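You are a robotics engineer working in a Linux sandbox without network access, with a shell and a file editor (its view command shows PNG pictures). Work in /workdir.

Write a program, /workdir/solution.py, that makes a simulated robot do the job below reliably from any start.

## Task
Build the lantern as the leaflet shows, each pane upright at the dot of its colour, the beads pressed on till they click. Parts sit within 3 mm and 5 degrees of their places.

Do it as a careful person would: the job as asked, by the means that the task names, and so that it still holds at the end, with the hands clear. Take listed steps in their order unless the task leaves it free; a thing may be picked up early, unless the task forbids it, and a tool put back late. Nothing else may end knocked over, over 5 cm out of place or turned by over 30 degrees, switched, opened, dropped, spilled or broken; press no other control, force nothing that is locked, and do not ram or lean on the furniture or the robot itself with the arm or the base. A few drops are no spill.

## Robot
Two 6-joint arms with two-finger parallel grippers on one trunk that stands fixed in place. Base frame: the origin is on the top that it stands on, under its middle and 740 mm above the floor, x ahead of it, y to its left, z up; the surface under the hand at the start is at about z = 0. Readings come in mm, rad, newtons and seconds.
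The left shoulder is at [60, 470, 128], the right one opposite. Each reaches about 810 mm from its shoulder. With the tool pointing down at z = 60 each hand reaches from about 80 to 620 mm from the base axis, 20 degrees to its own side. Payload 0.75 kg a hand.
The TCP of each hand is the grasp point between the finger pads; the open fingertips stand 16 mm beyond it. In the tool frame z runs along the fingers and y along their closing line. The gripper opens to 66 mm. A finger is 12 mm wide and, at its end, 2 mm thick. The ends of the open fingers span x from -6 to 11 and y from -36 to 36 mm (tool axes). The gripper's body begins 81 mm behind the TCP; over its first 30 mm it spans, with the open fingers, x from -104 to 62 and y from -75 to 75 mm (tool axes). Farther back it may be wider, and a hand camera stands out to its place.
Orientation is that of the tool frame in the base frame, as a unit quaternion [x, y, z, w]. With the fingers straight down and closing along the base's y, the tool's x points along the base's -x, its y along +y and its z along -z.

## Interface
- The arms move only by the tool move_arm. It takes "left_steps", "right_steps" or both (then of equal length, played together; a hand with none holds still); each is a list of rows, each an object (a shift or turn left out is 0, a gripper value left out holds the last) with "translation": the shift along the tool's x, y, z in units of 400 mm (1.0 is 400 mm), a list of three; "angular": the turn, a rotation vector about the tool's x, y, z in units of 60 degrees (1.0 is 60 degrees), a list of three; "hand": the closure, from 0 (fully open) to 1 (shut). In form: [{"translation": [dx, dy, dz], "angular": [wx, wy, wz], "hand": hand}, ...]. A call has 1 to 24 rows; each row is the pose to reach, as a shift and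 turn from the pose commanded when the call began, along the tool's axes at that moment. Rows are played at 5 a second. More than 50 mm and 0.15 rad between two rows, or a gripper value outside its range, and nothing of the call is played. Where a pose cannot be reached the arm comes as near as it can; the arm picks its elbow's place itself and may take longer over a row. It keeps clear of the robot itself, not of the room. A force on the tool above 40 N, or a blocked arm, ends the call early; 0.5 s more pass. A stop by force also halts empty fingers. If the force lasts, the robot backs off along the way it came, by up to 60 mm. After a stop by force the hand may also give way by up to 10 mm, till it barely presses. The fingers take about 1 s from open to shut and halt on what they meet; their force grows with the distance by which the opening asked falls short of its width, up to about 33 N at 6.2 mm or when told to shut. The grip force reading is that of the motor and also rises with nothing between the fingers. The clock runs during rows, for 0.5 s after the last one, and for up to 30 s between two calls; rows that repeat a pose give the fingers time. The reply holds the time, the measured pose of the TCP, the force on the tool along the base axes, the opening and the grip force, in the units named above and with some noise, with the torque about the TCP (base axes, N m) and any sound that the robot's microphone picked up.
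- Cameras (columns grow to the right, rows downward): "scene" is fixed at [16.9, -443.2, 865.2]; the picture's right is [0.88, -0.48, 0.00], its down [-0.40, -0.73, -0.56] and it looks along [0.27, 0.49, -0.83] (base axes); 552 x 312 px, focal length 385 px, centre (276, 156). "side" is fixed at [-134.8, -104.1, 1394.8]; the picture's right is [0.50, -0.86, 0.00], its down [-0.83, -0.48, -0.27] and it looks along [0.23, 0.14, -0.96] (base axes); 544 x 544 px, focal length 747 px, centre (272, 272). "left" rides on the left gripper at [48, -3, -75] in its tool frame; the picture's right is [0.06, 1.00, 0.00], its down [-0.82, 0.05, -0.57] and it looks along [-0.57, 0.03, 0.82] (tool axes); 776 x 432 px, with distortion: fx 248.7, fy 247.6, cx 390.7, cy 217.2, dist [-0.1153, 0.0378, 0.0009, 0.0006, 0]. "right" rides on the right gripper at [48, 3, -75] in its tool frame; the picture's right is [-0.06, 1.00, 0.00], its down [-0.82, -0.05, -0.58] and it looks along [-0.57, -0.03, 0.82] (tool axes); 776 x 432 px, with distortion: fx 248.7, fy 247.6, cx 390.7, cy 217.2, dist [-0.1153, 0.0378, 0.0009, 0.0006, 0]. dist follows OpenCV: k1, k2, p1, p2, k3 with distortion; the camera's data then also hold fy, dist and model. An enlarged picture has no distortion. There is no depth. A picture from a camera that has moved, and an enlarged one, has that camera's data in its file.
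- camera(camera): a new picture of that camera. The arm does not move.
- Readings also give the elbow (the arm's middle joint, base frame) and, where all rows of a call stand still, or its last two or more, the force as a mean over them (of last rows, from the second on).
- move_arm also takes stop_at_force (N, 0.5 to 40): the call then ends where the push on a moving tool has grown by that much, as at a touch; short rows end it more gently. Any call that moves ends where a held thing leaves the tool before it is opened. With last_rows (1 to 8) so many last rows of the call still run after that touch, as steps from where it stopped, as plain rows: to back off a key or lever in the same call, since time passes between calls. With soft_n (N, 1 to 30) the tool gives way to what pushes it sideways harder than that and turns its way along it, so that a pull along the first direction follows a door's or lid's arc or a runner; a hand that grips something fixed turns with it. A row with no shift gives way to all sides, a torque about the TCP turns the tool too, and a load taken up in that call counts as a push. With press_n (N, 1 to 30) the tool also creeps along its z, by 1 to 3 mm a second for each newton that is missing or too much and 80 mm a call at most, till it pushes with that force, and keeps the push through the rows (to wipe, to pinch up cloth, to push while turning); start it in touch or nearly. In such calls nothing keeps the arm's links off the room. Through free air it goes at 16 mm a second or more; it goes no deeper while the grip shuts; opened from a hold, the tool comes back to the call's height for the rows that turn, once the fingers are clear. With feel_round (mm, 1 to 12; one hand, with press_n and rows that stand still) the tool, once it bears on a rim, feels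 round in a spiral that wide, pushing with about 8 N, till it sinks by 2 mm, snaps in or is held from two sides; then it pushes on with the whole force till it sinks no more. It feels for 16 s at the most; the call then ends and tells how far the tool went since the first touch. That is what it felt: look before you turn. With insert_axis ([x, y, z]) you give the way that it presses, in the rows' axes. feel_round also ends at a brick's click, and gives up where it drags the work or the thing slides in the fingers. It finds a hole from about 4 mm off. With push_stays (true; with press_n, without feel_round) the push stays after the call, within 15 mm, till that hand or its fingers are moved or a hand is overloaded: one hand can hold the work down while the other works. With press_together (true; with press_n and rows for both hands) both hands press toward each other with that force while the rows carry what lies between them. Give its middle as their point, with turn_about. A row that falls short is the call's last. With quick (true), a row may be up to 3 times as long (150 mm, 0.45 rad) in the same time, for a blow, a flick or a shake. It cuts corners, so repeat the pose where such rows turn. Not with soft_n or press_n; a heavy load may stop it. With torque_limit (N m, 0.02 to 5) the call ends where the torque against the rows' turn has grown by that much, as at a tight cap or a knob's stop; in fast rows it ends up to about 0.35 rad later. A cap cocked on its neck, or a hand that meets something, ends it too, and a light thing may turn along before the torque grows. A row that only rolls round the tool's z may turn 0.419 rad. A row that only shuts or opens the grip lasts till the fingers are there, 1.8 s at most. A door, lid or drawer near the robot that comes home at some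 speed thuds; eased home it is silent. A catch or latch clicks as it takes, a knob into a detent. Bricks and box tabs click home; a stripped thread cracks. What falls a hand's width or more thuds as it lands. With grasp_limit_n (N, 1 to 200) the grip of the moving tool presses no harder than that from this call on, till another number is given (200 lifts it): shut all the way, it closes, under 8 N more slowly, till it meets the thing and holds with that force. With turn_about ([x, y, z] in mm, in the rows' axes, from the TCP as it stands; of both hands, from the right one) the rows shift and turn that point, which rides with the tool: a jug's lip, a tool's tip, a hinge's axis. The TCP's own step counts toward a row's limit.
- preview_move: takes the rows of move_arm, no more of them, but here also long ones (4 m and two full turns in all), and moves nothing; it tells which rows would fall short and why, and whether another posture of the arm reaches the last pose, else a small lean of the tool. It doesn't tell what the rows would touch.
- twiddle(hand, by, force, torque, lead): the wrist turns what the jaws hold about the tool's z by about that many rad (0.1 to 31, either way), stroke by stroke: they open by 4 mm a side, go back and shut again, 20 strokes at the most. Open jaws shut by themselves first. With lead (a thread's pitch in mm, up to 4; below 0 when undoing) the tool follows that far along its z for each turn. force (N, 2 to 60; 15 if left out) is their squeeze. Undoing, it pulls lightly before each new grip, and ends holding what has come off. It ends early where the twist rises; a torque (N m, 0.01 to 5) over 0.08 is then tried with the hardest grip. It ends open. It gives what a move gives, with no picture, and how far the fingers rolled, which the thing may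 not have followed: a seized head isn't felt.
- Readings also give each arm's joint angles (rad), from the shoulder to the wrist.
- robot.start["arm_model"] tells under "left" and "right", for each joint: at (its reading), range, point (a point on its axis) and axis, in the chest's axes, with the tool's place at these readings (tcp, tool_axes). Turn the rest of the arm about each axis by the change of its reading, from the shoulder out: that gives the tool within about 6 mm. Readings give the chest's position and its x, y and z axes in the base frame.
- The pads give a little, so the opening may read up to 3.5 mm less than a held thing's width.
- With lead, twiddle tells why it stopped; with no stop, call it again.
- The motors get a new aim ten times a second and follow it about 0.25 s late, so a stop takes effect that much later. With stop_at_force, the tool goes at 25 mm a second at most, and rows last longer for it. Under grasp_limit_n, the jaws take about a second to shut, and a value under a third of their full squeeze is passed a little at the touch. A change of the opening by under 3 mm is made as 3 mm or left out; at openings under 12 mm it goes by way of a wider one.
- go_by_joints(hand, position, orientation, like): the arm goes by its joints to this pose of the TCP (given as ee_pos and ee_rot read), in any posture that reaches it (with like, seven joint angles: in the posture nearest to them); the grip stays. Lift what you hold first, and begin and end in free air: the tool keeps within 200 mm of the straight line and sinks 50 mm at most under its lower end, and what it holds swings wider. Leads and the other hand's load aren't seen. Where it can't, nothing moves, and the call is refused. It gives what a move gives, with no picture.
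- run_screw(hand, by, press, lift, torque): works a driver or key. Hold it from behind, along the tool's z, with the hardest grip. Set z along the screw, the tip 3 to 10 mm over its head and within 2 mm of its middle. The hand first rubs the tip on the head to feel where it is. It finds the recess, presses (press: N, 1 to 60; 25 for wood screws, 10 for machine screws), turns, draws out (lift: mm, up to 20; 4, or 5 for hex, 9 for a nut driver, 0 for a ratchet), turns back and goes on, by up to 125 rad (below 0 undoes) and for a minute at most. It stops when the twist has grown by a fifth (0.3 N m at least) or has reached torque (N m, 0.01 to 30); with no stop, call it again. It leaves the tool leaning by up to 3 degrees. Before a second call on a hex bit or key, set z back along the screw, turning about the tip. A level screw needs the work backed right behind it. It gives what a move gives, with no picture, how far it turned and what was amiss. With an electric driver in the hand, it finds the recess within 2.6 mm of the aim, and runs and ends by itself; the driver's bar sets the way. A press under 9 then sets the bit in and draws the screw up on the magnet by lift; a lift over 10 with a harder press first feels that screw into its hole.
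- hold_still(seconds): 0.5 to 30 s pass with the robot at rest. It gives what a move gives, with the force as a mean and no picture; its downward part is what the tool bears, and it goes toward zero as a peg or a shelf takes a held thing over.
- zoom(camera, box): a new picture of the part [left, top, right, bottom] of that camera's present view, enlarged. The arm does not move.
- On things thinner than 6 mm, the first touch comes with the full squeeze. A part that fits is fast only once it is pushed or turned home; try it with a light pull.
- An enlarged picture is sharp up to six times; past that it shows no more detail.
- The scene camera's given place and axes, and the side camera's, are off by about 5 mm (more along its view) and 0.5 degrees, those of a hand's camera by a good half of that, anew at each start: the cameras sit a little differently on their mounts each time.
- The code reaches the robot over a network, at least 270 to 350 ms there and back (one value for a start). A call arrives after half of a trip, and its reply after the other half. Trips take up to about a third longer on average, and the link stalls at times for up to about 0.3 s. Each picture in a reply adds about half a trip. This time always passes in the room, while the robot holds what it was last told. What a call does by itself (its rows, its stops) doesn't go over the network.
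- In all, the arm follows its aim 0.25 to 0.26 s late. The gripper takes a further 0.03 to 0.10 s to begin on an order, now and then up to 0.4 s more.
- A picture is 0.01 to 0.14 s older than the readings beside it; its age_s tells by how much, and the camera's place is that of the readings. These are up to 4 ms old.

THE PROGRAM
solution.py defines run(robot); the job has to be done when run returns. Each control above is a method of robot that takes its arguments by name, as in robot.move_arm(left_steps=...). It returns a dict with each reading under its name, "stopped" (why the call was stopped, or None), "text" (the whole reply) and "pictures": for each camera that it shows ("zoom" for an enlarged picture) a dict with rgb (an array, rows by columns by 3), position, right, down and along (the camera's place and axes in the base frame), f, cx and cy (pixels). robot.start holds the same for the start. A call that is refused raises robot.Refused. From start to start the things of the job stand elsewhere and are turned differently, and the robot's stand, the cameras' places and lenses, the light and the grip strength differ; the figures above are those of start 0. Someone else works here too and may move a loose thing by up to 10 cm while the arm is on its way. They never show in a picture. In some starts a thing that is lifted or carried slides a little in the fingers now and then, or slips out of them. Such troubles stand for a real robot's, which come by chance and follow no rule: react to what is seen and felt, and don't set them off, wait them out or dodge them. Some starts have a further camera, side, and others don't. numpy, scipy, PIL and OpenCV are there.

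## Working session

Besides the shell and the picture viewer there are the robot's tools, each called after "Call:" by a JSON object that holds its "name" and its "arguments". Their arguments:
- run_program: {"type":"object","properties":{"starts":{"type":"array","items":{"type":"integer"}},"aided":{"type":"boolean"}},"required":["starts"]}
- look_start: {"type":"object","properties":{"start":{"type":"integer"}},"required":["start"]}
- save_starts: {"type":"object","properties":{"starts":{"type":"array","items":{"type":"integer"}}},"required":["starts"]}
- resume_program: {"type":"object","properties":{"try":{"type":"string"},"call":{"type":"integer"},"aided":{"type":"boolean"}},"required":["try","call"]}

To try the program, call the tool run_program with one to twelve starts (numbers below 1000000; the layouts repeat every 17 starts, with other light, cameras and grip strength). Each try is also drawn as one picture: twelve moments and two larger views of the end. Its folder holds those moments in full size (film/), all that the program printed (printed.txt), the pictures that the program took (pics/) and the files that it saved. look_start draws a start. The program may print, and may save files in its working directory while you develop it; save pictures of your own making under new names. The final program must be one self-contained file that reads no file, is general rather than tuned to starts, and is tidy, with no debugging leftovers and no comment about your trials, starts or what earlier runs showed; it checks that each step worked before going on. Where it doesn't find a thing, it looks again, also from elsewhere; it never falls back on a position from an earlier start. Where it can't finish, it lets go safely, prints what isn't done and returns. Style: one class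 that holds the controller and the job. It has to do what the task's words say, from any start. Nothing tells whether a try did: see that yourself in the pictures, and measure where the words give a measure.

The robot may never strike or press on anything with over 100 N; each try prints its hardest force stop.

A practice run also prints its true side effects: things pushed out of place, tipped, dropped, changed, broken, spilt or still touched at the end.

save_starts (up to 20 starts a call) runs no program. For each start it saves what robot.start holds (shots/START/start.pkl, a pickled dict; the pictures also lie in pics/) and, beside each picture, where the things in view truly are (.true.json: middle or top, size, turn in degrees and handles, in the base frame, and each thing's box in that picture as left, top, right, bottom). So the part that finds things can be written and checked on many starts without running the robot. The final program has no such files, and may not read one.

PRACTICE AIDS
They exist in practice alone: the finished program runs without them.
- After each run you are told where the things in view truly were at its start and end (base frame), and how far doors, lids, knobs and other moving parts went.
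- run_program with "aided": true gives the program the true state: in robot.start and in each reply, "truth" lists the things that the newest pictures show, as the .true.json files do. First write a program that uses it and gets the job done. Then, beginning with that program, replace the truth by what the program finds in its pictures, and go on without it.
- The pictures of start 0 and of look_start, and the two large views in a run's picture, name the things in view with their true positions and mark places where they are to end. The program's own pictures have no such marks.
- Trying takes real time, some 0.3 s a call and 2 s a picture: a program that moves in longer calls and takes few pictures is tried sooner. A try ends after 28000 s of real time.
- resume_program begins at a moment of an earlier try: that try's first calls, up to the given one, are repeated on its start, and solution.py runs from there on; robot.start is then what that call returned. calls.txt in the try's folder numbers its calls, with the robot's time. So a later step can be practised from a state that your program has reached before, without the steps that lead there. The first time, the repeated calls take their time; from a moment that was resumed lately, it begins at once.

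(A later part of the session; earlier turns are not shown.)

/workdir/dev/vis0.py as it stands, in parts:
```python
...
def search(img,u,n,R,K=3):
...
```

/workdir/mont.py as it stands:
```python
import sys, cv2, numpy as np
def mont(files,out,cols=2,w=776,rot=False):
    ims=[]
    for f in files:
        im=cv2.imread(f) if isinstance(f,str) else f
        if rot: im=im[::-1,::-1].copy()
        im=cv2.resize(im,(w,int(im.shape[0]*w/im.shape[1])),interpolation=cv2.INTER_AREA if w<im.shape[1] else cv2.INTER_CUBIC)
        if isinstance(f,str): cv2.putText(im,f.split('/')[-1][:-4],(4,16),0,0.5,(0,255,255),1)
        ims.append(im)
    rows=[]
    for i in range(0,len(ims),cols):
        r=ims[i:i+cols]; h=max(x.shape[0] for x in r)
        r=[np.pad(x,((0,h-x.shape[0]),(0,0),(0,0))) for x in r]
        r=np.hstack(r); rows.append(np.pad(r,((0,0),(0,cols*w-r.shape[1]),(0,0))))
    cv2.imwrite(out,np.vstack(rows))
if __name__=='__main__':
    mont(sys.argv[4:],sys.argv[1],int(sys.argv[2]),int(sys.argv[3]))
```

Call:
{"name": "run_program", "arguments": {"starts": [158,163,170,171,172,173,174,175,176,177,178,180]}}

```text
start 158: the program ran to its end; ended at 1646 s after 739 calls; force stops 0; side effects: none; picture: runs/064_start158/film.png
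truly, at the start (base frame, mm): lantern base middle [155.0, 49.0, 62.0], turned -164.0 degrees; battery tea light middle [408.0, 200.0, 18.0], turned 138.0 degrees; grooved post middle [312.0, 66.0, 45.0], turned 156.0 degrees; grooved post middle [296.0, 121.0, 45.0], turned -109.0 degrees; grooved post middle [261.0, 194.0, 45.0], turned -92.0 degrees; grooved post middle [421.0, 74.0, 45.0], turned -3.0 degrees; lantern pane middle [455.0, -85.0, 51.0], turned -27.0 degrees; lantern pane middle [409.0, -177.0, 51.0], turned -27.0 degrees; lantern pane middle [477.0, -43.0, 51.0], turned -27.0 degrees; lantern pane middle [432.0, -132.0, 51.0], turned -27.0 degrees; lantern roof middle [405.0, 443.0, 21.0], turned -52.0 degrees; cap bead middle [140.0, -75.0, 9.0], turned -54.0 degrees; cap bead middle [114.0, -131.0, 9.0], turned 110.0 degrees; cap bead middle [309.0, -83.0, 9.0], turned 178.0 degrees; cap bead middle [154.0, -136.0, 9.0], turned 165.0 degrees; slotted block middle [443.0, -108.0, 11.0], turned -117.0 degrees
truly, at the end (base frame, mm): lantern base middle [155.0, 49.0, 62.0], turned -164.0 degrees; battery tea light middle [155.0, 48.0, 38.0], turned -101.0 degrees; grooved post middle [103.0, 78.0, 65.0], turned 16.0 degrees; grooved post middle [126.0, -3.0, 65.0], turned -77.0 degrees; grooved post middle [207.0, 21.0, 65.0], turned -164.0 degrees; grooved post middle [183.0, 101.0, 65.0], turned -166.0 degrees; lantern pane middle [166.0, 9.0, 65.0], turned 17.0 degrees; lantern pane middle [195.0, 61.0, 65.0], turned -74.0 degrees; lantern pane middle [115.0, 38.0, 65.0], turned 106.0 degrees; lantern pane middle [143.0, 90.0, 65.0], turned -164.0 degrees; lantern roof middle [154.0, 49.0, 131.0], turned 16.0 degrees; cap bead middle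 [207.0, 20.0, 125.0], turned -142.0 degrees; cap bead middle [103.0, 78.0, 125.0], turned 57.0 degrees; cap bead middle [183.0, 101.0, 125.0], turned -153.0 degrees; cap bead middle [126.0, -3.0, 125.0], turned 105.0 degrees
The lantern is built.

start 163: the program ran to its end; ended at 1670 s after 770 calls; force stops 0; side effects: none; picture: runs/064_start163/film.png
truly, at the start (base frame, mm): lantern base middle [225.0, 78.0, 62.0], turned -10.0 degrees; battery tea light middle [82.0, -152.0, 18.0], turned 58.0 degrees; grooved post middle [162.0, -75.0, 45.0], turned -135.0 degrees; grooved post middle [97.0, -23.0, 45.0], turned -27.0 degrees; grooved post middle [-30.0, -164.0, 45.0], turned 31.0 degrees; grooved post middle [-33.0, 104.0, 45.0], turned 80.0 degrees; lantern pane middle [34.0, 209.0, 51.0], turned -169.0 degrees; lantern pane middle [14.0, 310.0, 51.0], turned -169.0 degrees; lantern pane middle [43.0, 162.0, 51.0], turned -169.0 degrees; lantern pane middle [23.0, 260.0, 51.0], turned -169.0 degrees; lantern roof middle [134.0, -270.0, 21.0], turned 2.0 degrees; cap bead middle [276.0, 218.0, 9.0], turned 145.0 degrees; cap bead middle [386.0, 148.0, 9.0], turned 12.0 degrees; cap bead middle [94.0, 69.0, 9.0], turned -146.0 degrees; cap bead middle [254.0, 291.0, 9.0], turned -57.0 degrees; slotted block middle [28.0, 235.0, 11.0], turned 101.0 degrees
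truly, at the end (base frame, mm): lantern base middle [224.0, 78.0, 62.0], turned -10.0 degrees; battery tea light middle [225.0, 77.0, 38.0], turned 92.0 degrees; grooved post middle [190.0, 126.0, 65.0], turned 80.0 degrees; grooved post middle [175.0, 43.0, 65.0], turned 79.0 degrees; grooved post middle [258.0, 29.0, 65.0], turned -100.0 degrees; grooved post middle [273.0, 111.0, 65.0], turned -100.0 degrees; lantern pane middle [231.0, 119.0, 65.0], turned -10.0 degrees; lantern pane middle [182.0, 85.0, 65.0], turned 80.0 degrees; lantern pane middle [265.0, 70.0, 65.0], turned -100.0 degrees; lantern pane middle [216.0, 36.0, 65.0], turned -10.0 degrees; lantern roof middle [225.0, 78.0, 131.0], turned 170.0 degrees; cap bead middle [258.0, 29.0, 125.0], turned -156.0 degrees; cap bead middle [190.0, 126.0, 125.0], turned -123.0 degrees; cap bead middle [273.0, 112.0, 125.0], turned 141.0 degrees; cap bead middle [175.0, 44.0, 125.0], turned 152.0 degrees
The lantern is built.

start 170: the program ran to its end; ended at 1481 s after 696 calls; force stops 0; side effects: none; picture: runs/064_start170/film.png
truly, at the start (base frame, mm): lantern base middle [320.0, 52.0, 62.0], turned 156.0 degrees; battery tea light middle [261.0, 355.0, 18.0], turned 102.0 degrees; grooved post middle [165.0, 96.0, 45.0], turned -75.0 degrees; grooved post middle [85.0, 229.0, 45.0], turned 174.0 degrees; grooved post middle [268.0, 280.0, 45.0], turned 59.0 degrees; grooved post middle [344.0, 208.0, 45.0], turned -125.0 degrees; lantern pane middle [238.0, -161.0, 51.0], turned -5.0 degrees; lantern pane middle [228.0, -263.0, 51.0], turned -5.0 degrees; lantern pane middle [242.0, -114.0, 51.0], turned -5.0 degrees; lantern pane middle [233.0, -214.0, 51.0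], turned -5.0 degrees; lantern roof middle [357.0, 515.0, 21.0], turned 36.0 degrees; cap bead middle [140.0, 6.0, 9.0], turned -158.0 degrees; cap bead middle [86.0, -159.0, 9.0], turned -105.0 degrees; cap bead middle [124.0, -33.0, 9.0], turned -102.0 degrees; cap bead middle [193.0, -39.0, 9.0], turned -4.0 degrees; slotted block middle [235.0, -187.0, 11.0], turned -95.0 degrees
truly, at the end (base frame, mm): lantern base middle [319.0, 52.0, 62.0], turned 156.0 degrees; battery tea light middle [319.0, 53.0, 38.0], turned -70.0 degrees; grooved post middle [375.0, 74.0, 65.0], turned -113.0 degrees; grooved post middle [264.0, 31.0, 65.0], turned 68.0 degrees; grooved post middle [298.0, 107.0, 65.0], turned 156.0 degrees; grooved post middle [341.0, -3.0, 65.0], turned -25.0 degrees; lantern pane middle [303.0, 14.0, 65.0], turned -24.0 degrees; lantern pane middle [358.0, 36.0, 65.0], turned -114.0 degrees; lantern pane middle [281.0, 70.0, 65.0], turned -114.0 degrees; lantern pane middle [337.0, 91.0, 65.0], turned 156.0 degrees; lantern roof middle [320.0, 53.0, 131.0], turned 66.0 degrees; cap bead middle [375.0, 74.0, 125.0], turned 75.0 degrees; cap bead middle [341.0, -3.0, 125.0], turned -83.0 degrees; cap bead middle [264.0, 31.0, 125.0], turned -96.0 degrees; cap bead middle [298.0, 108.0, 125.0], turned 15.0 degrees; glue stick lid middle [600.0, 610.0, 76.0], turned -40.0 degrees
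The lantern is built.

start 171: the program ran to its end; ended at 1582 s after 751 calls; force stops 0; side effects: none; picture: runs/064_start171/film.png
truly, at the start (base frame, mm): lantern base middle [370.0, -48.0, 62.0], turned 165.0 degrees; battery tea light middle [104.0, 27.0, 18.0], turned 174.0 degrees; grooved post middle [157.0, -27.0, 45.0], turned 104.0 degrees; grooved post middle [331.0, 222.0, 45.0], turned 179.0 degrees; grooved post middle [99.0, 82.0, 45.0], turned 111.0 degrees; grooved post middle [225.0, 111.0, 45.0], turned -28.0 degrees; lantern pane middle [368.0, -238.0, 51.0], turned -23.0 degrees; lantern pane middle [328.0, -333.0, 51.0], turned -23.0 degrees; lantern pane middle [386.0, -194.0, 51.0], turned -23.0 degrees; lantern pane middle [347.0, -287.0, 51.0], turned -23.0 degrees; lantern roof middle [535.0, 275.0, 21.0], turned 175.0 degrees; cap bead middle [54.0, -143.0, 9.0], turned 136.0 degrees; cap bead middle [129.0, -117.0, 9.0], turned -74.0 degrees; cap bead middle [266.0, -127.0, 9.0], turned 50.0 degrees; cap bead middle [161.0, -252.0, 9.0], turned 68.0 degrees; slotted block middle [358.0, -262.0, 11.0], turned -113.0 degrees
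truly, at the end (base frame, mm): lantern base middle [370.0, -46.0, 62.0], turned 166.0 degrees; battery tea light middle [369.0, -47.0, 38.0], turned 176.0 degrees; grooved post middle [339.0, 5.0, 65.0], turned -104.0 degrees; grooved post middle [421.0, -15.0, 65.0], turned -104.0 degrees; grooved post middle [319.0, -77.0, 65.0], turned 76.0 degrees; grooved post middle [401.0, -97.0, 65.0], turned -18.0 degrees; lantern pane middle [360.0, -86.0, 65.0], turned -13.0 degrees; lantern pane middle [411.0, -56.0, 65.0], turned -103.0 degrees; lantern pane middle [329.0, -36.0, 65.0], turned -104.0 degrees; lantern pane middle [380.0, -6.0, 65.0], turned -14.0 degrees; lantern roof middle [369.0, -46.0, 131.0], turned 166.0 degrees; cap bead middle [339.0, 4.0, 125.0], turned -155.0 degrees; cap bead middle [319.0, -77.0, 125.0], turned -176.0 degrees; cap bead middle [420.0, -15.0, 125.0], turned -4.0 degrees; cap bead middle [401.0, -97.0, 125.0], turned 7.0 degrees; slotted block middle [354.0, -267.0, 11.0], turned -112.0 degrees
The lantern is built.

start 172: the program ran to its end; ended at 1750 s after 798 calls; force stops 0; side effects: none; picture: runs/064_start172/film.png
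truly, at the start (base frame, mm): lantern base middle [346.0, 185.0, 62.0], turned -177.0 degrees; battery tea light middle [455.0, 366.0, 18.0], turned 64.0 degrees; grooved post middle [258.0, 88.0, 45.0], turned 135.0 degrees; grooved post middle [504.0, 421.0, 45.0], turned 97.0 degrees; grooved post middle [241.0, 28.0, 45.0], turned 179.0 degrees; grooved post middle [495.0, 485.0, 45.0], turned 166.0 degrees; lantern pane middle [380.0, -91.0, 51.0], turned -6.0 degrees; lantern pane middle [369.0, -193.0, 51.0], turned -6.0 degrees; lantern pane middle [385.0, -44.0, 51.0], turned -6.0 degrees; lantern pane middle [374.0, -144.0, 51.0], turned -6.0 degrees; lantern roof middle [323.0, 397.0, 21.0], turned -68.0 degrees; cap bead middle [288.0, -113.0, 9.0], turned 63.0 degrees; cap bead middle [86.0, 43.0, 9.0], turned -101.0 degrees; cap bead middle [284.0, 32.0, 9.0], turned 15.0 degrees; cap bead middle [232.0, -54.0, 9.0], turned -145.0 degrees; slotted block middle [377.0, -117.0, 11.0], turned -96.0 degrees
truly, at the end (base frame, mm): lantern base middle [346.0, 185.0, 62.0], turned -177.0 degrees; battery tea light middle [346.0, 185.0, 38.0], turned -23.0 degrees; grooved post middle [301.0, 225.0, 65.0], turned -86.0 degrees; grooved post middle [390.0, 146.0, 65.0], turned -84.0 degrees; grooved post middle [385.0, 230.0, 65.0], turned 5.0 degrees; grooved post middle [306.0, 141.0, 65.0], turned 93.0 degrees; lantern pane middle [348.0, 143.0, 65.0], turned 3.0 degrees; lantern pane middle [387.0, 187.0, 65.0], turned -87.0 degrees; lantern pane middle [304.0, 182.0, 65.0], turned 93.0 degrees; lantern pane middle [343.0, 227.0, 65.0], turned -177.0 degrees; lantern roof middle [346.0, 186.0, 131.0], turned 93.0 degrees; cap bead middle [390.0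, 146.0, 125.0], turned 103.0 degrees; cap bead middle [306.0, 141.0, 125.0], turned 68.0 degrees; cap bead middle [301.0, 225.0, 125.0], turned 66.0 degrees; cap bead middle [385.0, 230.0, 125.0], turned -126.0 degrees
Looking again, as a pose is out of reach.
The lantern is built.

start 173: the program ran to its end; ended at 1716 s after 796 calls; force stops 0; side effects: none; picture: runs/064_start173/film.png
truly, at the start (base frame, mm): lantern base middle [187.0, 47.0, 62.0], turned -23.0 degrees; battery tea light middle [464.0, -26.0, 18.0], turned 8.0 degrees; grooved post middle [354.0, 102.0, 45.0], turned 95.0 degrees; grooved post middle [390.0, 9.0, 45.0], turned 165.0 degrees; grooved post middle [229.0, 210.0, 45.0], turned 80.0 degrees; grooved post middle [300.0, 112.0, 45.0], turned 71.0 degrees; lantern pane middle [303.0, -229.0, 51.0], turned 23.0 degrees; lantern pane middle [343.0, -324.0, 51.0], turned 23.0 degrees; lantern pane middle [284.0, -186.0, 51.0], turned 23.0 degrees; lantern pane middle [323.0, -278.0, 51.0], turned 23.0 degrees; lantern roof middle [308.0, 387.0, 21.0], turned 109.0 degrees; cap bead middle [154.0, -111.0, 9.0], turned 81.0 degrees; cap bead middle [154.0, -73.0, 9.0], turned 61.0 degrees; cap bead middle [300.0, -65.0, 9.0], turned -166.0 degrees; cap bead middle [227.0, -90.0, 9.0], turned 134.0 degrees; slotted block middle [313.0, -254.0, 11.0], turned -67.0 degrees
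truly, at the end (base frame, mm): lantern base middle [187.0, 47.0, 62.0], turned -22.0 degrees; battery tea light middle [186.0, 47.0, 38.0], turned -45.0 degrees; grooved post middle [132.0, 24.0, 65.0], turned 69.0 degrees; grooved post middle [164.0, 101.0, 65.0], turned -22.0 degrees; grooved post middle [242.0, 69.0, 65.0], turned -21.0 degrees; grooved post middle [210.0, -8.0, 65.0], turned -114.0 degrees; lantern pane middle [203.0, 86.0, 65.0], turned -22.0 degrees; lantern pane middle [148.0, 63.0, 65.0], turned -113.0 degrees; lantern pane middle [226.0, 31.0, 65.0], turned -112.0 degrees; lantern pane middle [171.0, 8.0, 65.0], turned 158.0 degrees; lantern roof middle [187.0, 47.0, 131.0], turned -112.0 degrees; cap bead middle [132.0, 24.0, 125.0], turned -178.0 degrees; cap bead middle [210.0, -8.0, 125.0], turned -71.0 degrees; cap bead middle [164.0, 102.0, 125.0], turned -124.0 degrees; cap bead middle [242.0, 70.0, 125.0], turned 15.0 degrees; slotted block middle [313.0, -254.0, 11.0], turned -67.0 degrees
Looking again, as the bead isn't where it was.
The lantern is built.

start 174: the program ran to its end; ended at 1898 s after 842 calls; force stops 1, the hardest at 40 N; side effects: none; picture: runs/064_start174/film.png
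truly, at the start (base frame, mm): lantern base middle [95.0, 269.0, 62.0], turned 61.0 degrees; battery tea light middle [295.0, 130.0, 18.0], turned -118.0 degrees; grooved post middle [180.0, -42.0, 45.0], turned -25.0 degrees; grooved post middle [324.0, -34.0, 45.0], turned 83.0 degrees; grooved post middle [206.0, 15.0, 45.0], turned 59.0 degrees; grooved post middle [248.0, -95.0, 45.0], turned -111.0 degrees; lantern pane middle [369.0, -186.0, 51.0], turned -15.0 degrees; lantern pane middle [342.0, -285.0, 51.0], turned -15.0 degrees; lantern pane middle [381.0, -141.0, 51.0], turned -15.0 degrees; lantern pane middle [355.0, -237.0, 51.0], turned -15.0 degrees; lantern roof middle [356.0, 288.0, 21.0], turned 68.0 degrees; cap bead middle [79.0, -206.0, 9.0], turned 66.0 degrees; cap bead middle [242.0, -194.0, 9.0], turned -98.0 degrees; cap bead middle [327.0, -76.0, 9.0], turned -143.0 degrees; cap bead middle [240.0, -268.0, 9.0], turned 23.0 degrees; slotted block middle [362.0, -211.0, 11.0], turned -105.0 degrees
truly, at the end (base frame, mm): lantern base middle [95.0, 268.0, 62.0], turned 62.0 degrees; battery tea light middle [95.0, 268.0, 38.0], turned 108.0 degrees; grooved post middle [38.0, 251.0, 65.0], turned -118.0 degrees; grooved post middle [78.0, 325.0, 65.0], turned 62.0 degrees; grooved post middle [152.0, 285.0, 65.0], turned 62.0 degrees; grooved post middle [112.0, 211.0, 65.0], turned -28.0 degrees; lantern pane middle [57.0, 288.0, 65.0], turned -118.0 degrees; lantern pane middle [75.0, 231.0, 65.0], turned -28.0 degrees; lantern pane middle [115.0, 305.0, 65.0], turned 152.0 degrees; lantern pane middle [132.0, 248.0, 65.0], turned 62.0 degrees; lantern roof middle [95.0, 268.0, 131.0], turned 152.0 degrees; cap bead middle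 [38.0, 251.0, 125.0], turned -124.0 degrees; cap bead middle [112.0, 211.0, 125.0], turned 24.0 degrees; cap bead middle [78.0, 325.0, 125.0], turned 130.0 degrees; cap bead middle [152.0, 285.0, 125.0], turned 22.0 degrees; glue stick lid middle [600.0, 460.0, 76.0], turned -40.0 degrees
Looking again, as the fingers missed the bead.
The lantern is built.

start 175: the program ran to its end; ended at 1604 s after 754 calls; force stops 0; side effects: none; picture: runs/064_start175/film.png
truly, at the start (base frame, mm): lantern base middle [155.0, 49.0, 62.0], turned -164.0 degrees; battery tea light middle [408.0, 200.0, 18.0], turned 138.0 degrees; grooved post middle [312.0, 66.0, 45.0], turned 156.0 degrees; grooved post middle [296.0, 121.0, 45.0], turned -109.0 degrees; grooved post middle [261.0, 194.0, 45.0], turned -92.0 degrees; grooved post middle [421.0, 74.0, 45.0], turned -3.0 degrees; lantern pane middle [455.0, -85.0, 51.0], turned -27.0 degrees; lantern pane middle [409.0, -177.0, 51.0], turned -27.0 degrees; lantern pane middle [477.0, -43.0, 51.0], turned -27.0 degrees; lantern pane middle [432.0, -132.0, 51.0], turned -27.0 degrees; lantern roof middle [405.0, 443.0, 21.0], turned -52.0 degrees; cap bead middle [140.0, -75.0, 9.0], turned -54.0 degrees; cap bead middle [114.0, -131.0, 9.0], turned 110.0 degrees; cap bead middle [309.0, -83.0, 9.0], turned 178.0 degrees; cap bead middle [154.0, -136.0, 9.0], turned 165.0 degrees; slotted block middle [443.0, -108.0, 11.0], turned -117.0 degrees
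truly, at the end (base frame, mm): lantern base middle [155.0, 49.0, 62.0], turned -164.0 degrees; battery tea light middle [155.0, 49.0, 38.0], turned -56.0 degrees; grooved post middle [102.0, 78.0, 65.0], turned 16.0 degrees; grooved post middle [126.0, -3.0, 65.0], turned -75.0 degrees; grooved post middle [207.0, 21.0, 65.0], turned -164.0 degrees; grooved post middle [184.0, 102.0, 65.0], turned -164.0 degrees; lantern pane middle [167.0, 10.0, 65.0], turned 17.0 degrees; lantern pane middle [196.0, 61.0, 65.0], turned -74.0 degrees; lantern pane middle [114.0, 38.0, 65.0], turned 107.0 degrees; lantern pane middle [144.0, 90.0, 65.0], turned -164.0 degrees; lantern roof middle [154.0, 50.0, 131.0], turned 16.0 degrees; cap bead middle [207.0, 21.0, 125.0], turned -139.0 degrees; cap bead middle [183.0, 101.0, 125.0], turned 102.0 degrees; cap bead middle [103.0, 78.0, 125.0], turned -169.0 degrees; cap bead middle [126.0, -3.0, 125.0], turned -144.0 degrees
Looking again, as the bead isn't where it was.
The lantern is built.

start 176: the program ran to its end; ended at 1619 s after 745 calls; force stops 0; side effects: none; picture: runs/064_start176/film.png
truly, at the start (base frame, mm): lantern base middle [358.0, 186.0, 62.0], turned 75.0 degrees; battery tea light middle [418.0, 355.0, 18.0], turned -68.0 degrees; grooved post middle [413.0, 297.0, 45.0], turned -63.0 degrees; grooved post middle [87.0, 195.0, 45.0], turned 97.0 degrees; grooved post middle [123.0, 73.0, 45.0], turned -106.0 degrees; grooved post middle [396.0, 31.0, 45.0], turned 174.0 degrees; lantern pane middle [369.0, -139.0, 51.0], turned -10.0 degrees; lantern pane middle [352.0, -241.0, 51.0], turned -10.0 degrees; lantern pane middle [377.0, -93.0, 51.0], turned -10.0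 degrees; lantern pane middle [360.0, -191.0, 51.0], turned -10.0 degrees; lantern roof middle [372.0, 591.0, 21.0], turned -67.0 degrees; cap bead middle [158.0, 112.0, 9.0], turned -179.0 degrees; cap bead middle [173.0, 41.0, 9.0], turned -109.0 degrees; cap bead middle [227.0, 83.0, 9.0], turned -65.0 degrees; cap bead middle [298.0, -1.0, 9.0], turned -155.0 degrees; slotted block middle [365.0, -165.0, 11.0], turned -100.0 degrees
truly, at the end (base frame, mm): lantern base middle [358.0, 186.0, 62.0], turned 75.0 degrees; battery tea light middle [358.0, 185.0, 38.0], turned -158.0 degrees; grooved post middle [387.0, 134.0, 65.0], turned 75.0 degrees; grooved post middle [409.0, 216.0, 65.0], turned 75.0 degrees; grooved post middle [328.0, 237.0, 65.0], turned -17.0 degrees; grooved post middle [306.0, 156.0, 65.0], turned -105.0 degrees; lantern pane middle [317.0, 197.0, 65.0], turned -105.0 degrees; lantern pane middle [347.0, 145.0, 65.0], turned -15.0 degrees; lantern pane middle [369.0, 226.0, 65.0], turned -15.0 degrees; lantern pane middle [398.0, 176.0, 65.0], turned -105.0 degrees; lantern roof middle [358.0, 186.0, 131.0], turned 165.0 degrees; cap bead middle [388.0, 135.0, 125.0], turned 2.0 degrees; cap bead middle [409.0, 216.0, 125.0], turned 54.0 degrees; cap bead middle [306.0, 156.0, 125.0], turned 68.0 degrees; cap bead middle [328.0, 237.0, 125.0], turned -169.0 degrees
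The lantern is built.

start 177: the program ran to its end; ended at 1689 s after 775 calls; force stops 0; side effects: none; picture: runs/064_start177/film.png
truly, at the start (base frame, mm): lantern base middle [430.0, -70.0, 62.0], turned -73.0 degrees; battery tea light middle [341.0, 47.0, 18.0], turned -163.0 degrees; grooved post middle [388.0, 145.0, 45.0], turned -32.0 degrees; grooved post middle [329.0, 158.0, 45.0], turned 116.0 degrees; grooved post middle [159.0, 100.0, 45.0], turned 22.0 degrees; grooved post middle [280.0, -164.0, 45.0], turned 88.0 degrees; lantern pane middle [361.0, -327.0, 51.0], turned 25.0 degrees; lantern pane middle [404.0, -421.0, 51.0], turned 25.0 degrees; lantern pane middle [341.0, -284.0, 51.0], turned 25.0 degrees; lantern pane middle [383.0, -375.0, 51.0], turned 25.0 degrees; lantern roof middle [190.0, 326.0, 21.0], turned 175.0 degrees; cap bead middle [94.0, -170.0, 9.0], turned 82.0 degrees; cap bead middle [212.0, -267.0, 9.0], turned 81.0 degrees; cap bead middle [234.0, -216.0, 9.0], turned 101.0 degrees; cap bead middle [102.0, -306.0, 9.0], turned -115.0 degrees; glue stick lid middle [650.0, 410.0, 76.0], turned -40.0 degrees
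truly, at the end (base frame, mm): lantern base middle [431.0, -69.0, 62.0], turned -73.0 degrees; battery tea light middle [431.0, -69.0, 38.0], turned 48.0 degrees; grooved post middle [483.0, -97.0, 65.0], turned 17.0 degrees; grooved post middle [402.0, -121.0, 65.0], turned -164.0 degrees; grooved post middle [459.0, -16.0, 65.0], turned -164.0 degrees; grooved post middle [378.0, -41.0, 65.0], turned -160.0 degrees; lantern pane middle [471.0, -57.0, 65.0], turned -74.0 degrees; lantern pane middle [419.0, -28.0, 65.0], turned -164.0 degrees; lantern pane middle [443.0, -109.0, 65.0], turned 17.0 degrees; lantern pane middle [391.0, -81.0, 65.0], turned 106.0 degrees; lantern roof middle [431.0, -69.0, 131.0], turned 16.0 degrees; cap bead middle [459.0, -17.0, 125.0], turned -14.0 degrees; cap bead middle [378.0, -41.0, 125.0], turned 128.0 degrees; cap bead middle [402.0, -121.0, 125.0], turned -11.0 degrees; cap bead middle [483.0, -97.0, 125.0], turned 43.0 degrees; slotted block middle [372.0, -352.0, 11.0], turned -65.0 degrees
The lantern is built.

start 178: the program ran to its end; ended at 1456 s after 699 calls; force stops 0; side effects: none; picture: runs/064_start178/film.png
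truly, at the start (base frame, mm): lantern base middle [251.0, 19.0, 62.0], turned -88.0 degrees; battery tea light middle [332.0, 171.0, 18.0], turned -59.0 degrees; grooved post middle [436.0, 58.0, 45.0], turned 178.0 degrees; grooved post middle [427.0, 149.0, 45.0], turned 122.0 degrees; grooved post middle [211.0, 319.0, 45.0], turned 41.0 degrees; grooved post middle [379.0, 31.0, 45.0], turned 104.0 degrees; lantern pane middle [417.0, -154.0, 51.0], turned -33.0 degrees; lantern pane middle [361.0, -240.0, 51.0], turned -33.0 degrees; lantern pane middle [443.0, -114.0, 51.0], turned -33.0 degrees; lantern pane middle [388.0, -198.0, 51.0], turned -33.0 degrees; lantern roof middle [319.0, 338.0, 21.0], turned -82.0 degrees; cap bead middle [122.0, -25.0, 9.0], turned -57.0 degrees; cap bead middle [136.0, -123.0, 9.0], turned -90.0 degrees; cap bead middle [280.0, -80.0, 9.0], turned -115.0 degrees; cap bead middle [175.0, -133.0, 9.0], turned -77.0 degrees; slotted block middle [402.0, -176.0, 11.0], turned -123.0 degrees
truly, at the end (base frame, mm): lantern base middle [251.0, 19.0, 62.0], turned -88.0 degrees; battery tea light middle [252.0, 19.0, 38.0], turned -116.0 degrees; grooved post middle [208.0, 60.0, 65.0], turned 92.0 degrees; grooved post middle [292.0, 63.0, 65.0], turned 92.0 degrees; grooved post middle [295.0, -21.0, 65.0], turned -90.0 degrees; grooved post middle [211.0, -24.0, 65.0], turned 94.0 degrees; lantern pane middle [294.0, 21.0, 65.0], turned -88.0 degrees; lantern pane middle [250.0, 61.0, 65.0], turned 2.0 degrees; lantern pane middle [252.0, -22.0, 65.0], turned 2.0 degrees; lantern pane middle [210.0, 18.0, 65.0], turned -88.0 degrees; lantern roof middle [252.0, 19.0, 131.0], turned -88.0 degrees; cap bead middle [211.0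, -24.0, 125.0], turned 166.0 degrees; cap bead middle [292.0, 63.0, 125.0], turned -110.0 degrees; cap bead middle [295.0, -21.0, 125.0], turned -112.0 degrees; cap bead middle [208.0, 60.0, 125.0], turned -106.0 degrees
The lantern is built.

start 180: the program ran to its end; ended at 1568 s after 732 calls; force stops 0; side effects: none; picture: runs/064_start180/film.png
truly, at the start (base frame, mm): lantern base middle [225.0, 78.0, 62.0], turned -10.0 degrees; battery tea light middle [82.0, -152.0, 18.0], turned 58.0 degrees; grooved post middle [162.0, -75.0, 45.0], turned -135.0 degrees; grooved post middle [97.0, -23.0, 45.0], turned -27.0 degrees; grooved post middle [-30.0, -164.0, 45.0], turned 31.0 degrees; grooved post middle [-33.0, 104.0, 45.0], turned 80.0 degrees; lantern pane middle [34.0, 209.0, 51.0], turned -169.0 degrees; lantern pane middle [14.0, 310.0, 51.0], turned -169.0 degrees; lantern pane middle [43.0, 162.0, 51.0], turned -169.0 degrees; lantern pane middle [23.0, 260.0, 51.0], turned -169.0 degrees; lantern roof middle [134.0, -270.0, 21.0], turned 2.0 degrees; cap bead middle [276.0, 218.0, 9.0], turned 145.0 degrees; cap bead middle [386.0, 148.0, 9.0], turned 12.0 degrees; cap bead middle [94.0, 69.0, 9.0], turned -146.0 degrees; cap bead middle [254.0, 291.0, 9.0], turned -57.0 degrees; slotted block middle [28.0, 235.0, 11.0], turned 101.0 degrees
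truly, at the end (base frame, mm): lantern base middle [225.0, 77.0, 62.0], turned -10.0 degrees; battery tea light middle [225.0, 77.0, 38.0], turned 93.0 degrees; grooved post middle [190.0, 126.0, 65.0], turned 79.0 degrees; grooved post middle [176.0, 43.0, 65.0], turned 80.0 degrees; grooved post middle [259.0, 29.0, 65.0], turned -100.0 degrees; grooved post middle [273.0, 112.0, 65.0], turned -100.0 degrees; lantern pane middle [231.0, 118.0, 65.0], turned -10.0 degrees; lantern pane middle [182.0, 84.0, 65.0], turned 81.0 degrees; lantern pane middle [266.0, 70.0, 65.0], turned -99.0 degrees; lantern pane middle [216.0, 35.0, 65.0], turned -10.0 degrees; lantern roof middle [225.0, 77.0, 131.0], turned 170.0 degrees; cap bead middle [259.0, 29.0, 125.0], turned -159.0 degrees; cap bead middle [176.0, 43.0, 125.0], turned -167.0 degrees; cap bead middle [273.0, 112.0, 125.0], turned 173.0 degrees; cap bead middle [190.0, 126.0, 125.0], turned -163.0 degrees
The lantern is built.
```

```bash
cd /workdir; ls runs/064_start172 | grep -v "^v\|^ck" ; head -c 600 runs/064_start172/printed.txt; echo; grep -n -B8 -A8 "RAISE" runs/064_start172/log.txt | cut -c1-200; echo ------; grep -n -B10 -A10 "RAISE" runs/064_start174/log.txt | cut -c1-230; echo; grep -c "enter False" runs/064_*/log.txt
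```

```text
calls.txt
film
film.png
log.txt
pics
printed.txt
solution.py
Looking again, as a pose is out of reach.
The lantern is built.

208-[362 802s] measure True part (-0.1 0.1 -0.5|-0.1 -0.2 -0.2) base (0.4 0.5 0.0|0.0 0.0 -0.2) wr  S80  ba76/378 pa80/105 po83/143 po88/124 po88/190 po92/151 li64/146 [0.2, 0.3, 0.4, -0.0]
209-[362 802s]    check [-0.33  0.08 -0.35] 0.2 False
210-[362 802s] check True
211-[362 802s] CHECKPOINT fit_pane real 959 cpu 65
212-[362 802s] choose pane left at (375.4 -91.2 5.9|0.1 2.0 173.9) tilt 40
213-[369 826s] locate block True gain 0.43 bl67/197 pa0/177 pa89/103 pa95/103 (372.8 -115.5 -1.8|0.0 0.0 83.6)
214-[369 826s] locate pane True gain 0.74 pa80/123 (24.1 0.4 6.0|-0.7 -0.7 90.0)
215-[375 836s] close_on gap 2.0 force 33.0 (-60.2 0.0 56.6|-0.1 140.3 0.1)
216:[375 836s] RAISE in take RuntimeError('a pose is out of reach')
217-[375 836s] CHECKPOINT trouble real 983 cpu 66
218-[396 889s] follow_base (342.1 186.2 0.0|0.0 0.0 2.8)
219-[396 889s] find leaflet 0.31@518,163
220-[396 889s] find block 0.37@372,-118
221-[396 889s] find_panes red:0.83 yellow:0.46
222-[396 889s] find roof 0.56@318,400
223-[396 889s] find bead 0.39@227,-52 0.38@284,-112 0.41@280,33 0.39@82,45
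224-[396 889s] take_stock True
------
331-[601 1372s]    eased (0.0 1.0 -2.9|0.0 -0.0 -0.1) F -1 1 -1
332-[603 1376s] insert True
333-[605 1376s] measure True part (-0.5 0.2 -0.3|0.1 0.1 -0.2) base (-0.5 0.3 0.0|0.0 0.0 0.5) wr  S86  ba51/155 pa97/35 ro86/353 po98/74 po86/15 po96/61 [0.4, 0.2, -0.0, -0.0]
334-[605 1376s]    check [-0.42  0.01 -0.25] 0.1 False
335-[605 1376s] check True
336-[605 1376s] CHECKPOINT fit_roof real 1656 cpu 94
337-[605 1376s] choose bead left at (328.9 -81.1 0.0|0.0 0.0 0.0) tilt 10
338-[611 1398s] locate bead True gain 0.42 be45/62 (317.5 -72.2 0.5|0.0 0.0 0.0)
339-[617 1407s]   NOTE move_arm stopped in row 4 (left hand): the force on the tool passed its limit at 40 N (the readings are from after the stop); the commanded pose is now the measured one ['stopped in row 4 (left hand): the fo
340-[617 1407s] settle False left miss [-2.81  3.01 15.45] lead [ -0. -24.  -8.  -0.  -0.  -0.]
341:[619 1411s] RAISE in close_on RuntimeError('the fingers missed the bead')
342-[619 1411s] CHECKPOINT trouble real 1682 cpu 96
343-[638 1456s] follow_base (99.8 267.2 0.0|0.0 0.0 61.3)
344-[638 1456s] find leaflet 0.26@502,-30
345-[638 1456s] find block 0.60@329,-149
346-[638 1456s] find_panes 
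347-[638 1456s] find bead 0.41@308,-69 0.28@239,-272 0.34@241,-198 0.24@78,-208
348-[638 1456s] take_stock True
349-[638 1456s] CHECKPOINT recovered real 1722 cpu 103
350-[638 1456s] choose bead left at (307.7 -69.3 0.0|0.0 0.0 0.0) tilt 10
351-[642 1475s] locate bead True gain 0.86 be89/64 (308.2 -67.5 -1.1|0.0 0.0 0.0)

runs/064_start158/log.txt:0
runs/064_start163/log.txt:0
runs/064_start170/log.txt:0
runs/064_start171/log.txt:0
runs/064_start172/log.txt:0
runs/064_start173/log.txt:0
runs/064_start174/log.txt:0
runs/064_start175/log.txt:0
runs/064_start176/log.txt:0
runs/064_start177/log.txt:0
runs/064_start178/log.txt:0
runs/064_start180/log.txt:0
```

```bash
cd /workdir && cat > dev/judge.py <<'EOF'
"""Paste lines: start bx by yaw | light x y z | posts ... ; simple check of pane sides from (base, 4 panes)."""
import sys,numpy as np
def check(name,base,panes):
    bx,by,yaw=base; out=[]
    for (x,y),a in zip(panes,(90,180,0,270)):
        t=np.radians(yaw+a); out.append(np.hypot(x-bx-42*np.cos(t),y-by-42*np.sin(t)))
    print(name,np.round(out,1))
for l in sys.stdin:
    v=list(map(float,l.split())); check(int(v[0]),v[1:4],np.reshape(v[4:],(4,2)))
EOF
python3 dev/judge.py <<'EOF'
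158 155 49 -164 166 9 195 61 115 38 143 90
163 224 78 -10 231 119 182 85 265 70 216 36
170 319 52 156 303 14 358 36 281 70 337 91
171 370 -46 166 360 -86 411 -56 329 -36 380 -6
172 346 185 -177 348 143 387 187 304 182 343 227
173 187 47 -22 203 86 148 63 226 31 171 8
174 95 268 62 57 288 75 231 115 305 132 248
175 155 49 -164 167 10 196 61 114 38 144 90
176 358 186 75 317 197 347 145 369 226 398 176
177 431 -69 -73 471 -57 419 -28 443 -109 391 -81
178 251 19 -88 294 21 250 61 252 -22 210 18
180 225 77 -10 231 118 182 84 266 70 216 35
EOF
```

```text
158 [0.7 0.6 0.7 0.8]
163 [0.5 0.7 0.8 1. ]
170 [1.1 1.3 1.  1.1]
171 [0.8 0.3 0.3 0.8]
172 [0.2 1.  0.8 0.8]
173 [0.3 0.3 0.3 0.3]
174 [1.  0.3 0.3 0.3]
175 [1.4 0.8 0.9 0.9]
176 [0.5 0.5 0.6 1. ]
177 [0.3 0.9 0.3 0.3]
178 [1.2 0.5 1.1 1.1]
180 [1.3 1.7 0.5 1.8]
```

```bash
cd /workdir && python3 - <<'EOF'
import re,glob,collections,numpy as np
R=collections.defaultdict(list)
for f in sorted(glob.glob('runs/0[56]*/log.txt')):
    L=open(f).read().split('\n')
    for i,l in enumerate(L):
        m=re.search(r'\[(\d+) .*locate (\w+) True gain ([\d.]+) (\w\w)(\d+)/(\d+)',l)
        if m and i and ('choose' in L[i-1] or 'choose' in L[i-2]):
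            nxt=' '.join(L[i+1:i+5]); bad='missed' in nxt
            R[m[2]].append((float(m[3]),int(m[5]),bad,f[5:-8],m[1]))
for k,v in R.items():
    g=np.array([x[:2] for x in v if not x[2]]); print(k,len(v),'gain',np.percentile(g[:,0],[0,2,10,50]),'share',np.percentile(g[:,1],[0,2,10,50]))
    print('   missed',[x for x in v if x[2]]); print('   low',sorted([x for x in v if not x[2]],key=lambda x:x[0]*x[1])[:4])
EOF
ls runs/064_start174/v*locate_bead*; python3 mont.py m2.png 2 776 $(ls runs/064_start174/v*locate_bead* | head -2) && echo made
```

```text
light 74 gain [0.44   0.4692 0.523  0.64  ] share [54.   68.92 83.3  92.  ]
   missed []
   low [(0.44, 54, False, '064_start170', '71'), (0.48, 70, False, '051_start115', '156'), (0.48, 70, False, '062_start136', '72'), (0.46, 84, False, '050_start98', '136')]
post 209 gain [0.33   0.4632 0.53   0.65  ] share [56. 59. 61. 80.]
   missed []
   low [(0.33, 62, False, '051_start111', '161'), (0.39, 66, False, '063_start159', '245'), (0.48, 58, False, '050_start100', '160'), (0.48, 59, False, '064_start174', '247')]
block 207 gain [0.35  0.421 0.49  0.62 ] share [33.  38.3 51.  67. ]
   missed [(0.43, 65, True, '062_start153', '413')]
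   low [(0.35, 44, False, '050_start101', '487'), (0.41, 42, False, '050_start98', '583'), (0.55, 33, False, '064_start173', '440'), (0.49, 38, False, '062_start136', '371')]
pane 208 gain [0.31  0.42  0.607 0.85 ] share [46.   52.14 67.   91.  ]
   missed []
   low [(0.31, 50, False, '050_start101', '487'), (0.42, 49, False, '064_start171', '470'), (0.57, 46, False, '063_start159', '425'), (0.53, 57, False, '051_start119', '535')]
roof 52 gain [0.44   0.6206 0.681  0.73  ] share [49.   57.22 76.8  96.  ]
   missed []
   low [(0.44, 49, False, '064_start170', '503'), (0.62, 57, False, '062_start136', '642'), (0.69, 68, False, '051_start112', '530'), (0.7, 72, False, '063_start163', '1014')]
bead 211 gain [0.49  0.801 0.83  0.87 ] share [51.  57.2 69.  82. ]
   missed [(0.86, 86, True, '050_start107', '768'), (0.62, 74, True, '051_start111', '713'), (0.89, 93, True, '051_start117', '865'), (0.92, 76, True, '062_start149', '710'), (0.42, 45, True, '064_start174', '611')]
   low [(0.49, 51, False, '062_start137', '532'), (0.69, 56, False, '050_start103', '1195'), (0.91, 53, False, '064_start177', '721'), (0.8, 61, False, '062_start136', '805')]
runs/064_start174/v121_locate_bead.jpg
runs/064_start174/v129_locate_bead.jpg
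runs/064_start174/v141_locate_bead.jpg
runs/064_start174/v153_locate_bead.jpg
runs/064_start174/v163_locate_bead.jpg
runs/064_start174/v164_locate_bead.jpg
made
```

View /workdir/m2.png

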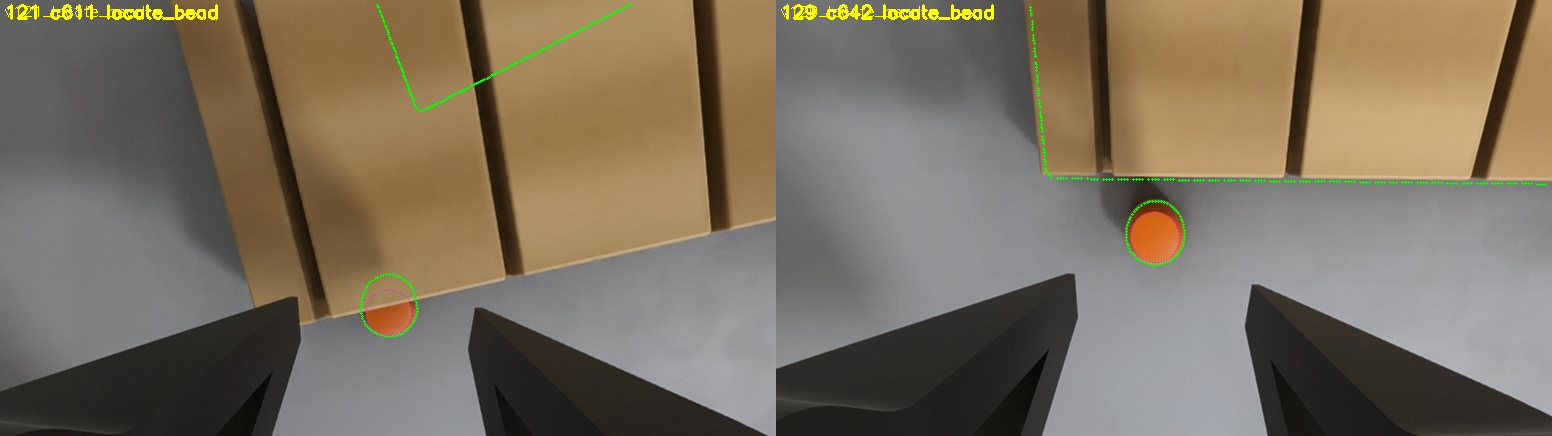

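```bash
cd /workdir && for p in "050_start107 768" "051_start111 713" "051_start117 865" "062_start149 710"; do set -- $p; echo == $1; grep -A4 -B1 "^\[$2 .*locate bead" runs/$1/log.txt | cut -c1-200; done
```

```text
== 050_start107
[763 1584s] choose bead right at (143.3 -76.1 0.0|0.0 0.0 0.0) tilt 10
[768 1597s] locate bead True gain 0.86 be86/65 (143.4 -75.8 -0.8|0.0 0.0 0.0)
[778 1614s] RAISE in close_on RuntimeError('the fingers missed the bead')
[778 1614s] CHECKPOINT trouble real 2533 cpu 116
[795 1650s] follow_base (159.1 47.9 0.0|0.0 0.0 14.9)
[795 1650s] find leaflet 0.40@570,47
== 051_start111
[706 1465s] choose bead right at (40.0 -82.3 0.0|0.0 0.0 0.0) tilt 0
[713 1489s] locate bead True gain 0.62 be74/67 (39.8 -82.1 -1.4|0.0 0.0 0.0)
[715 1493s]   NOTE move_arm None ["right hand out of reach, approached as far as the arm can: row 3 (row 3: the arm would meet the robot's body; short by 4.0 mm and 0.0 rad)"]
[715 1493s] settle False right miss [-1.06  0.42 14.97] lead [ -0. -18. -10.  -0.  -0.  -0.]
[717 1496s] RAISE in close_on RuntimeError('the fingers missed the bead')
[717 1496s] CHECKPOINT trouble real 1648 cpu 113
== 051_start117
[861 1798s] choose bead right at (360.4 -72.9 0.0|0.0 0.0 0.0) tilt 10
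[865 1812s] locate bead True gain 0.89 be93/65 (359.7 -73.6 -0.2|0.0 0.0 0.0)
[871 1824s] RAISE in close_on RuntimeError('the fingers missed the bead')
[871 1824s] CHECKPOINT trouble real 2149 cpu 158
[891 1871s] follow_base (269.7 54.6 0.0|0.0 0.0 0.8)
[891 1871s] find leaflet 0.42@547,51
== 062_start149
[705 1537s] choose bead right at (127.3 -61.6 0.0|0.0 0.0 0.0) tilt 20
[710 1554s] locate bead True gain 0.92 be76/63 (127.0 -61.6 0.3|0.0 0.0 0.0)
[716 1565s] RAISE in close_on RuntimeError('the fingers missed the bead')
[716 1565s] CHECKPOINT trouble real 1830 cpu 123
[733 1603s] follow_base (464.4 -14.9 0.0|0.0 0.0 1.0)
[733 1603s] find leaflet 0.33@584,22
```

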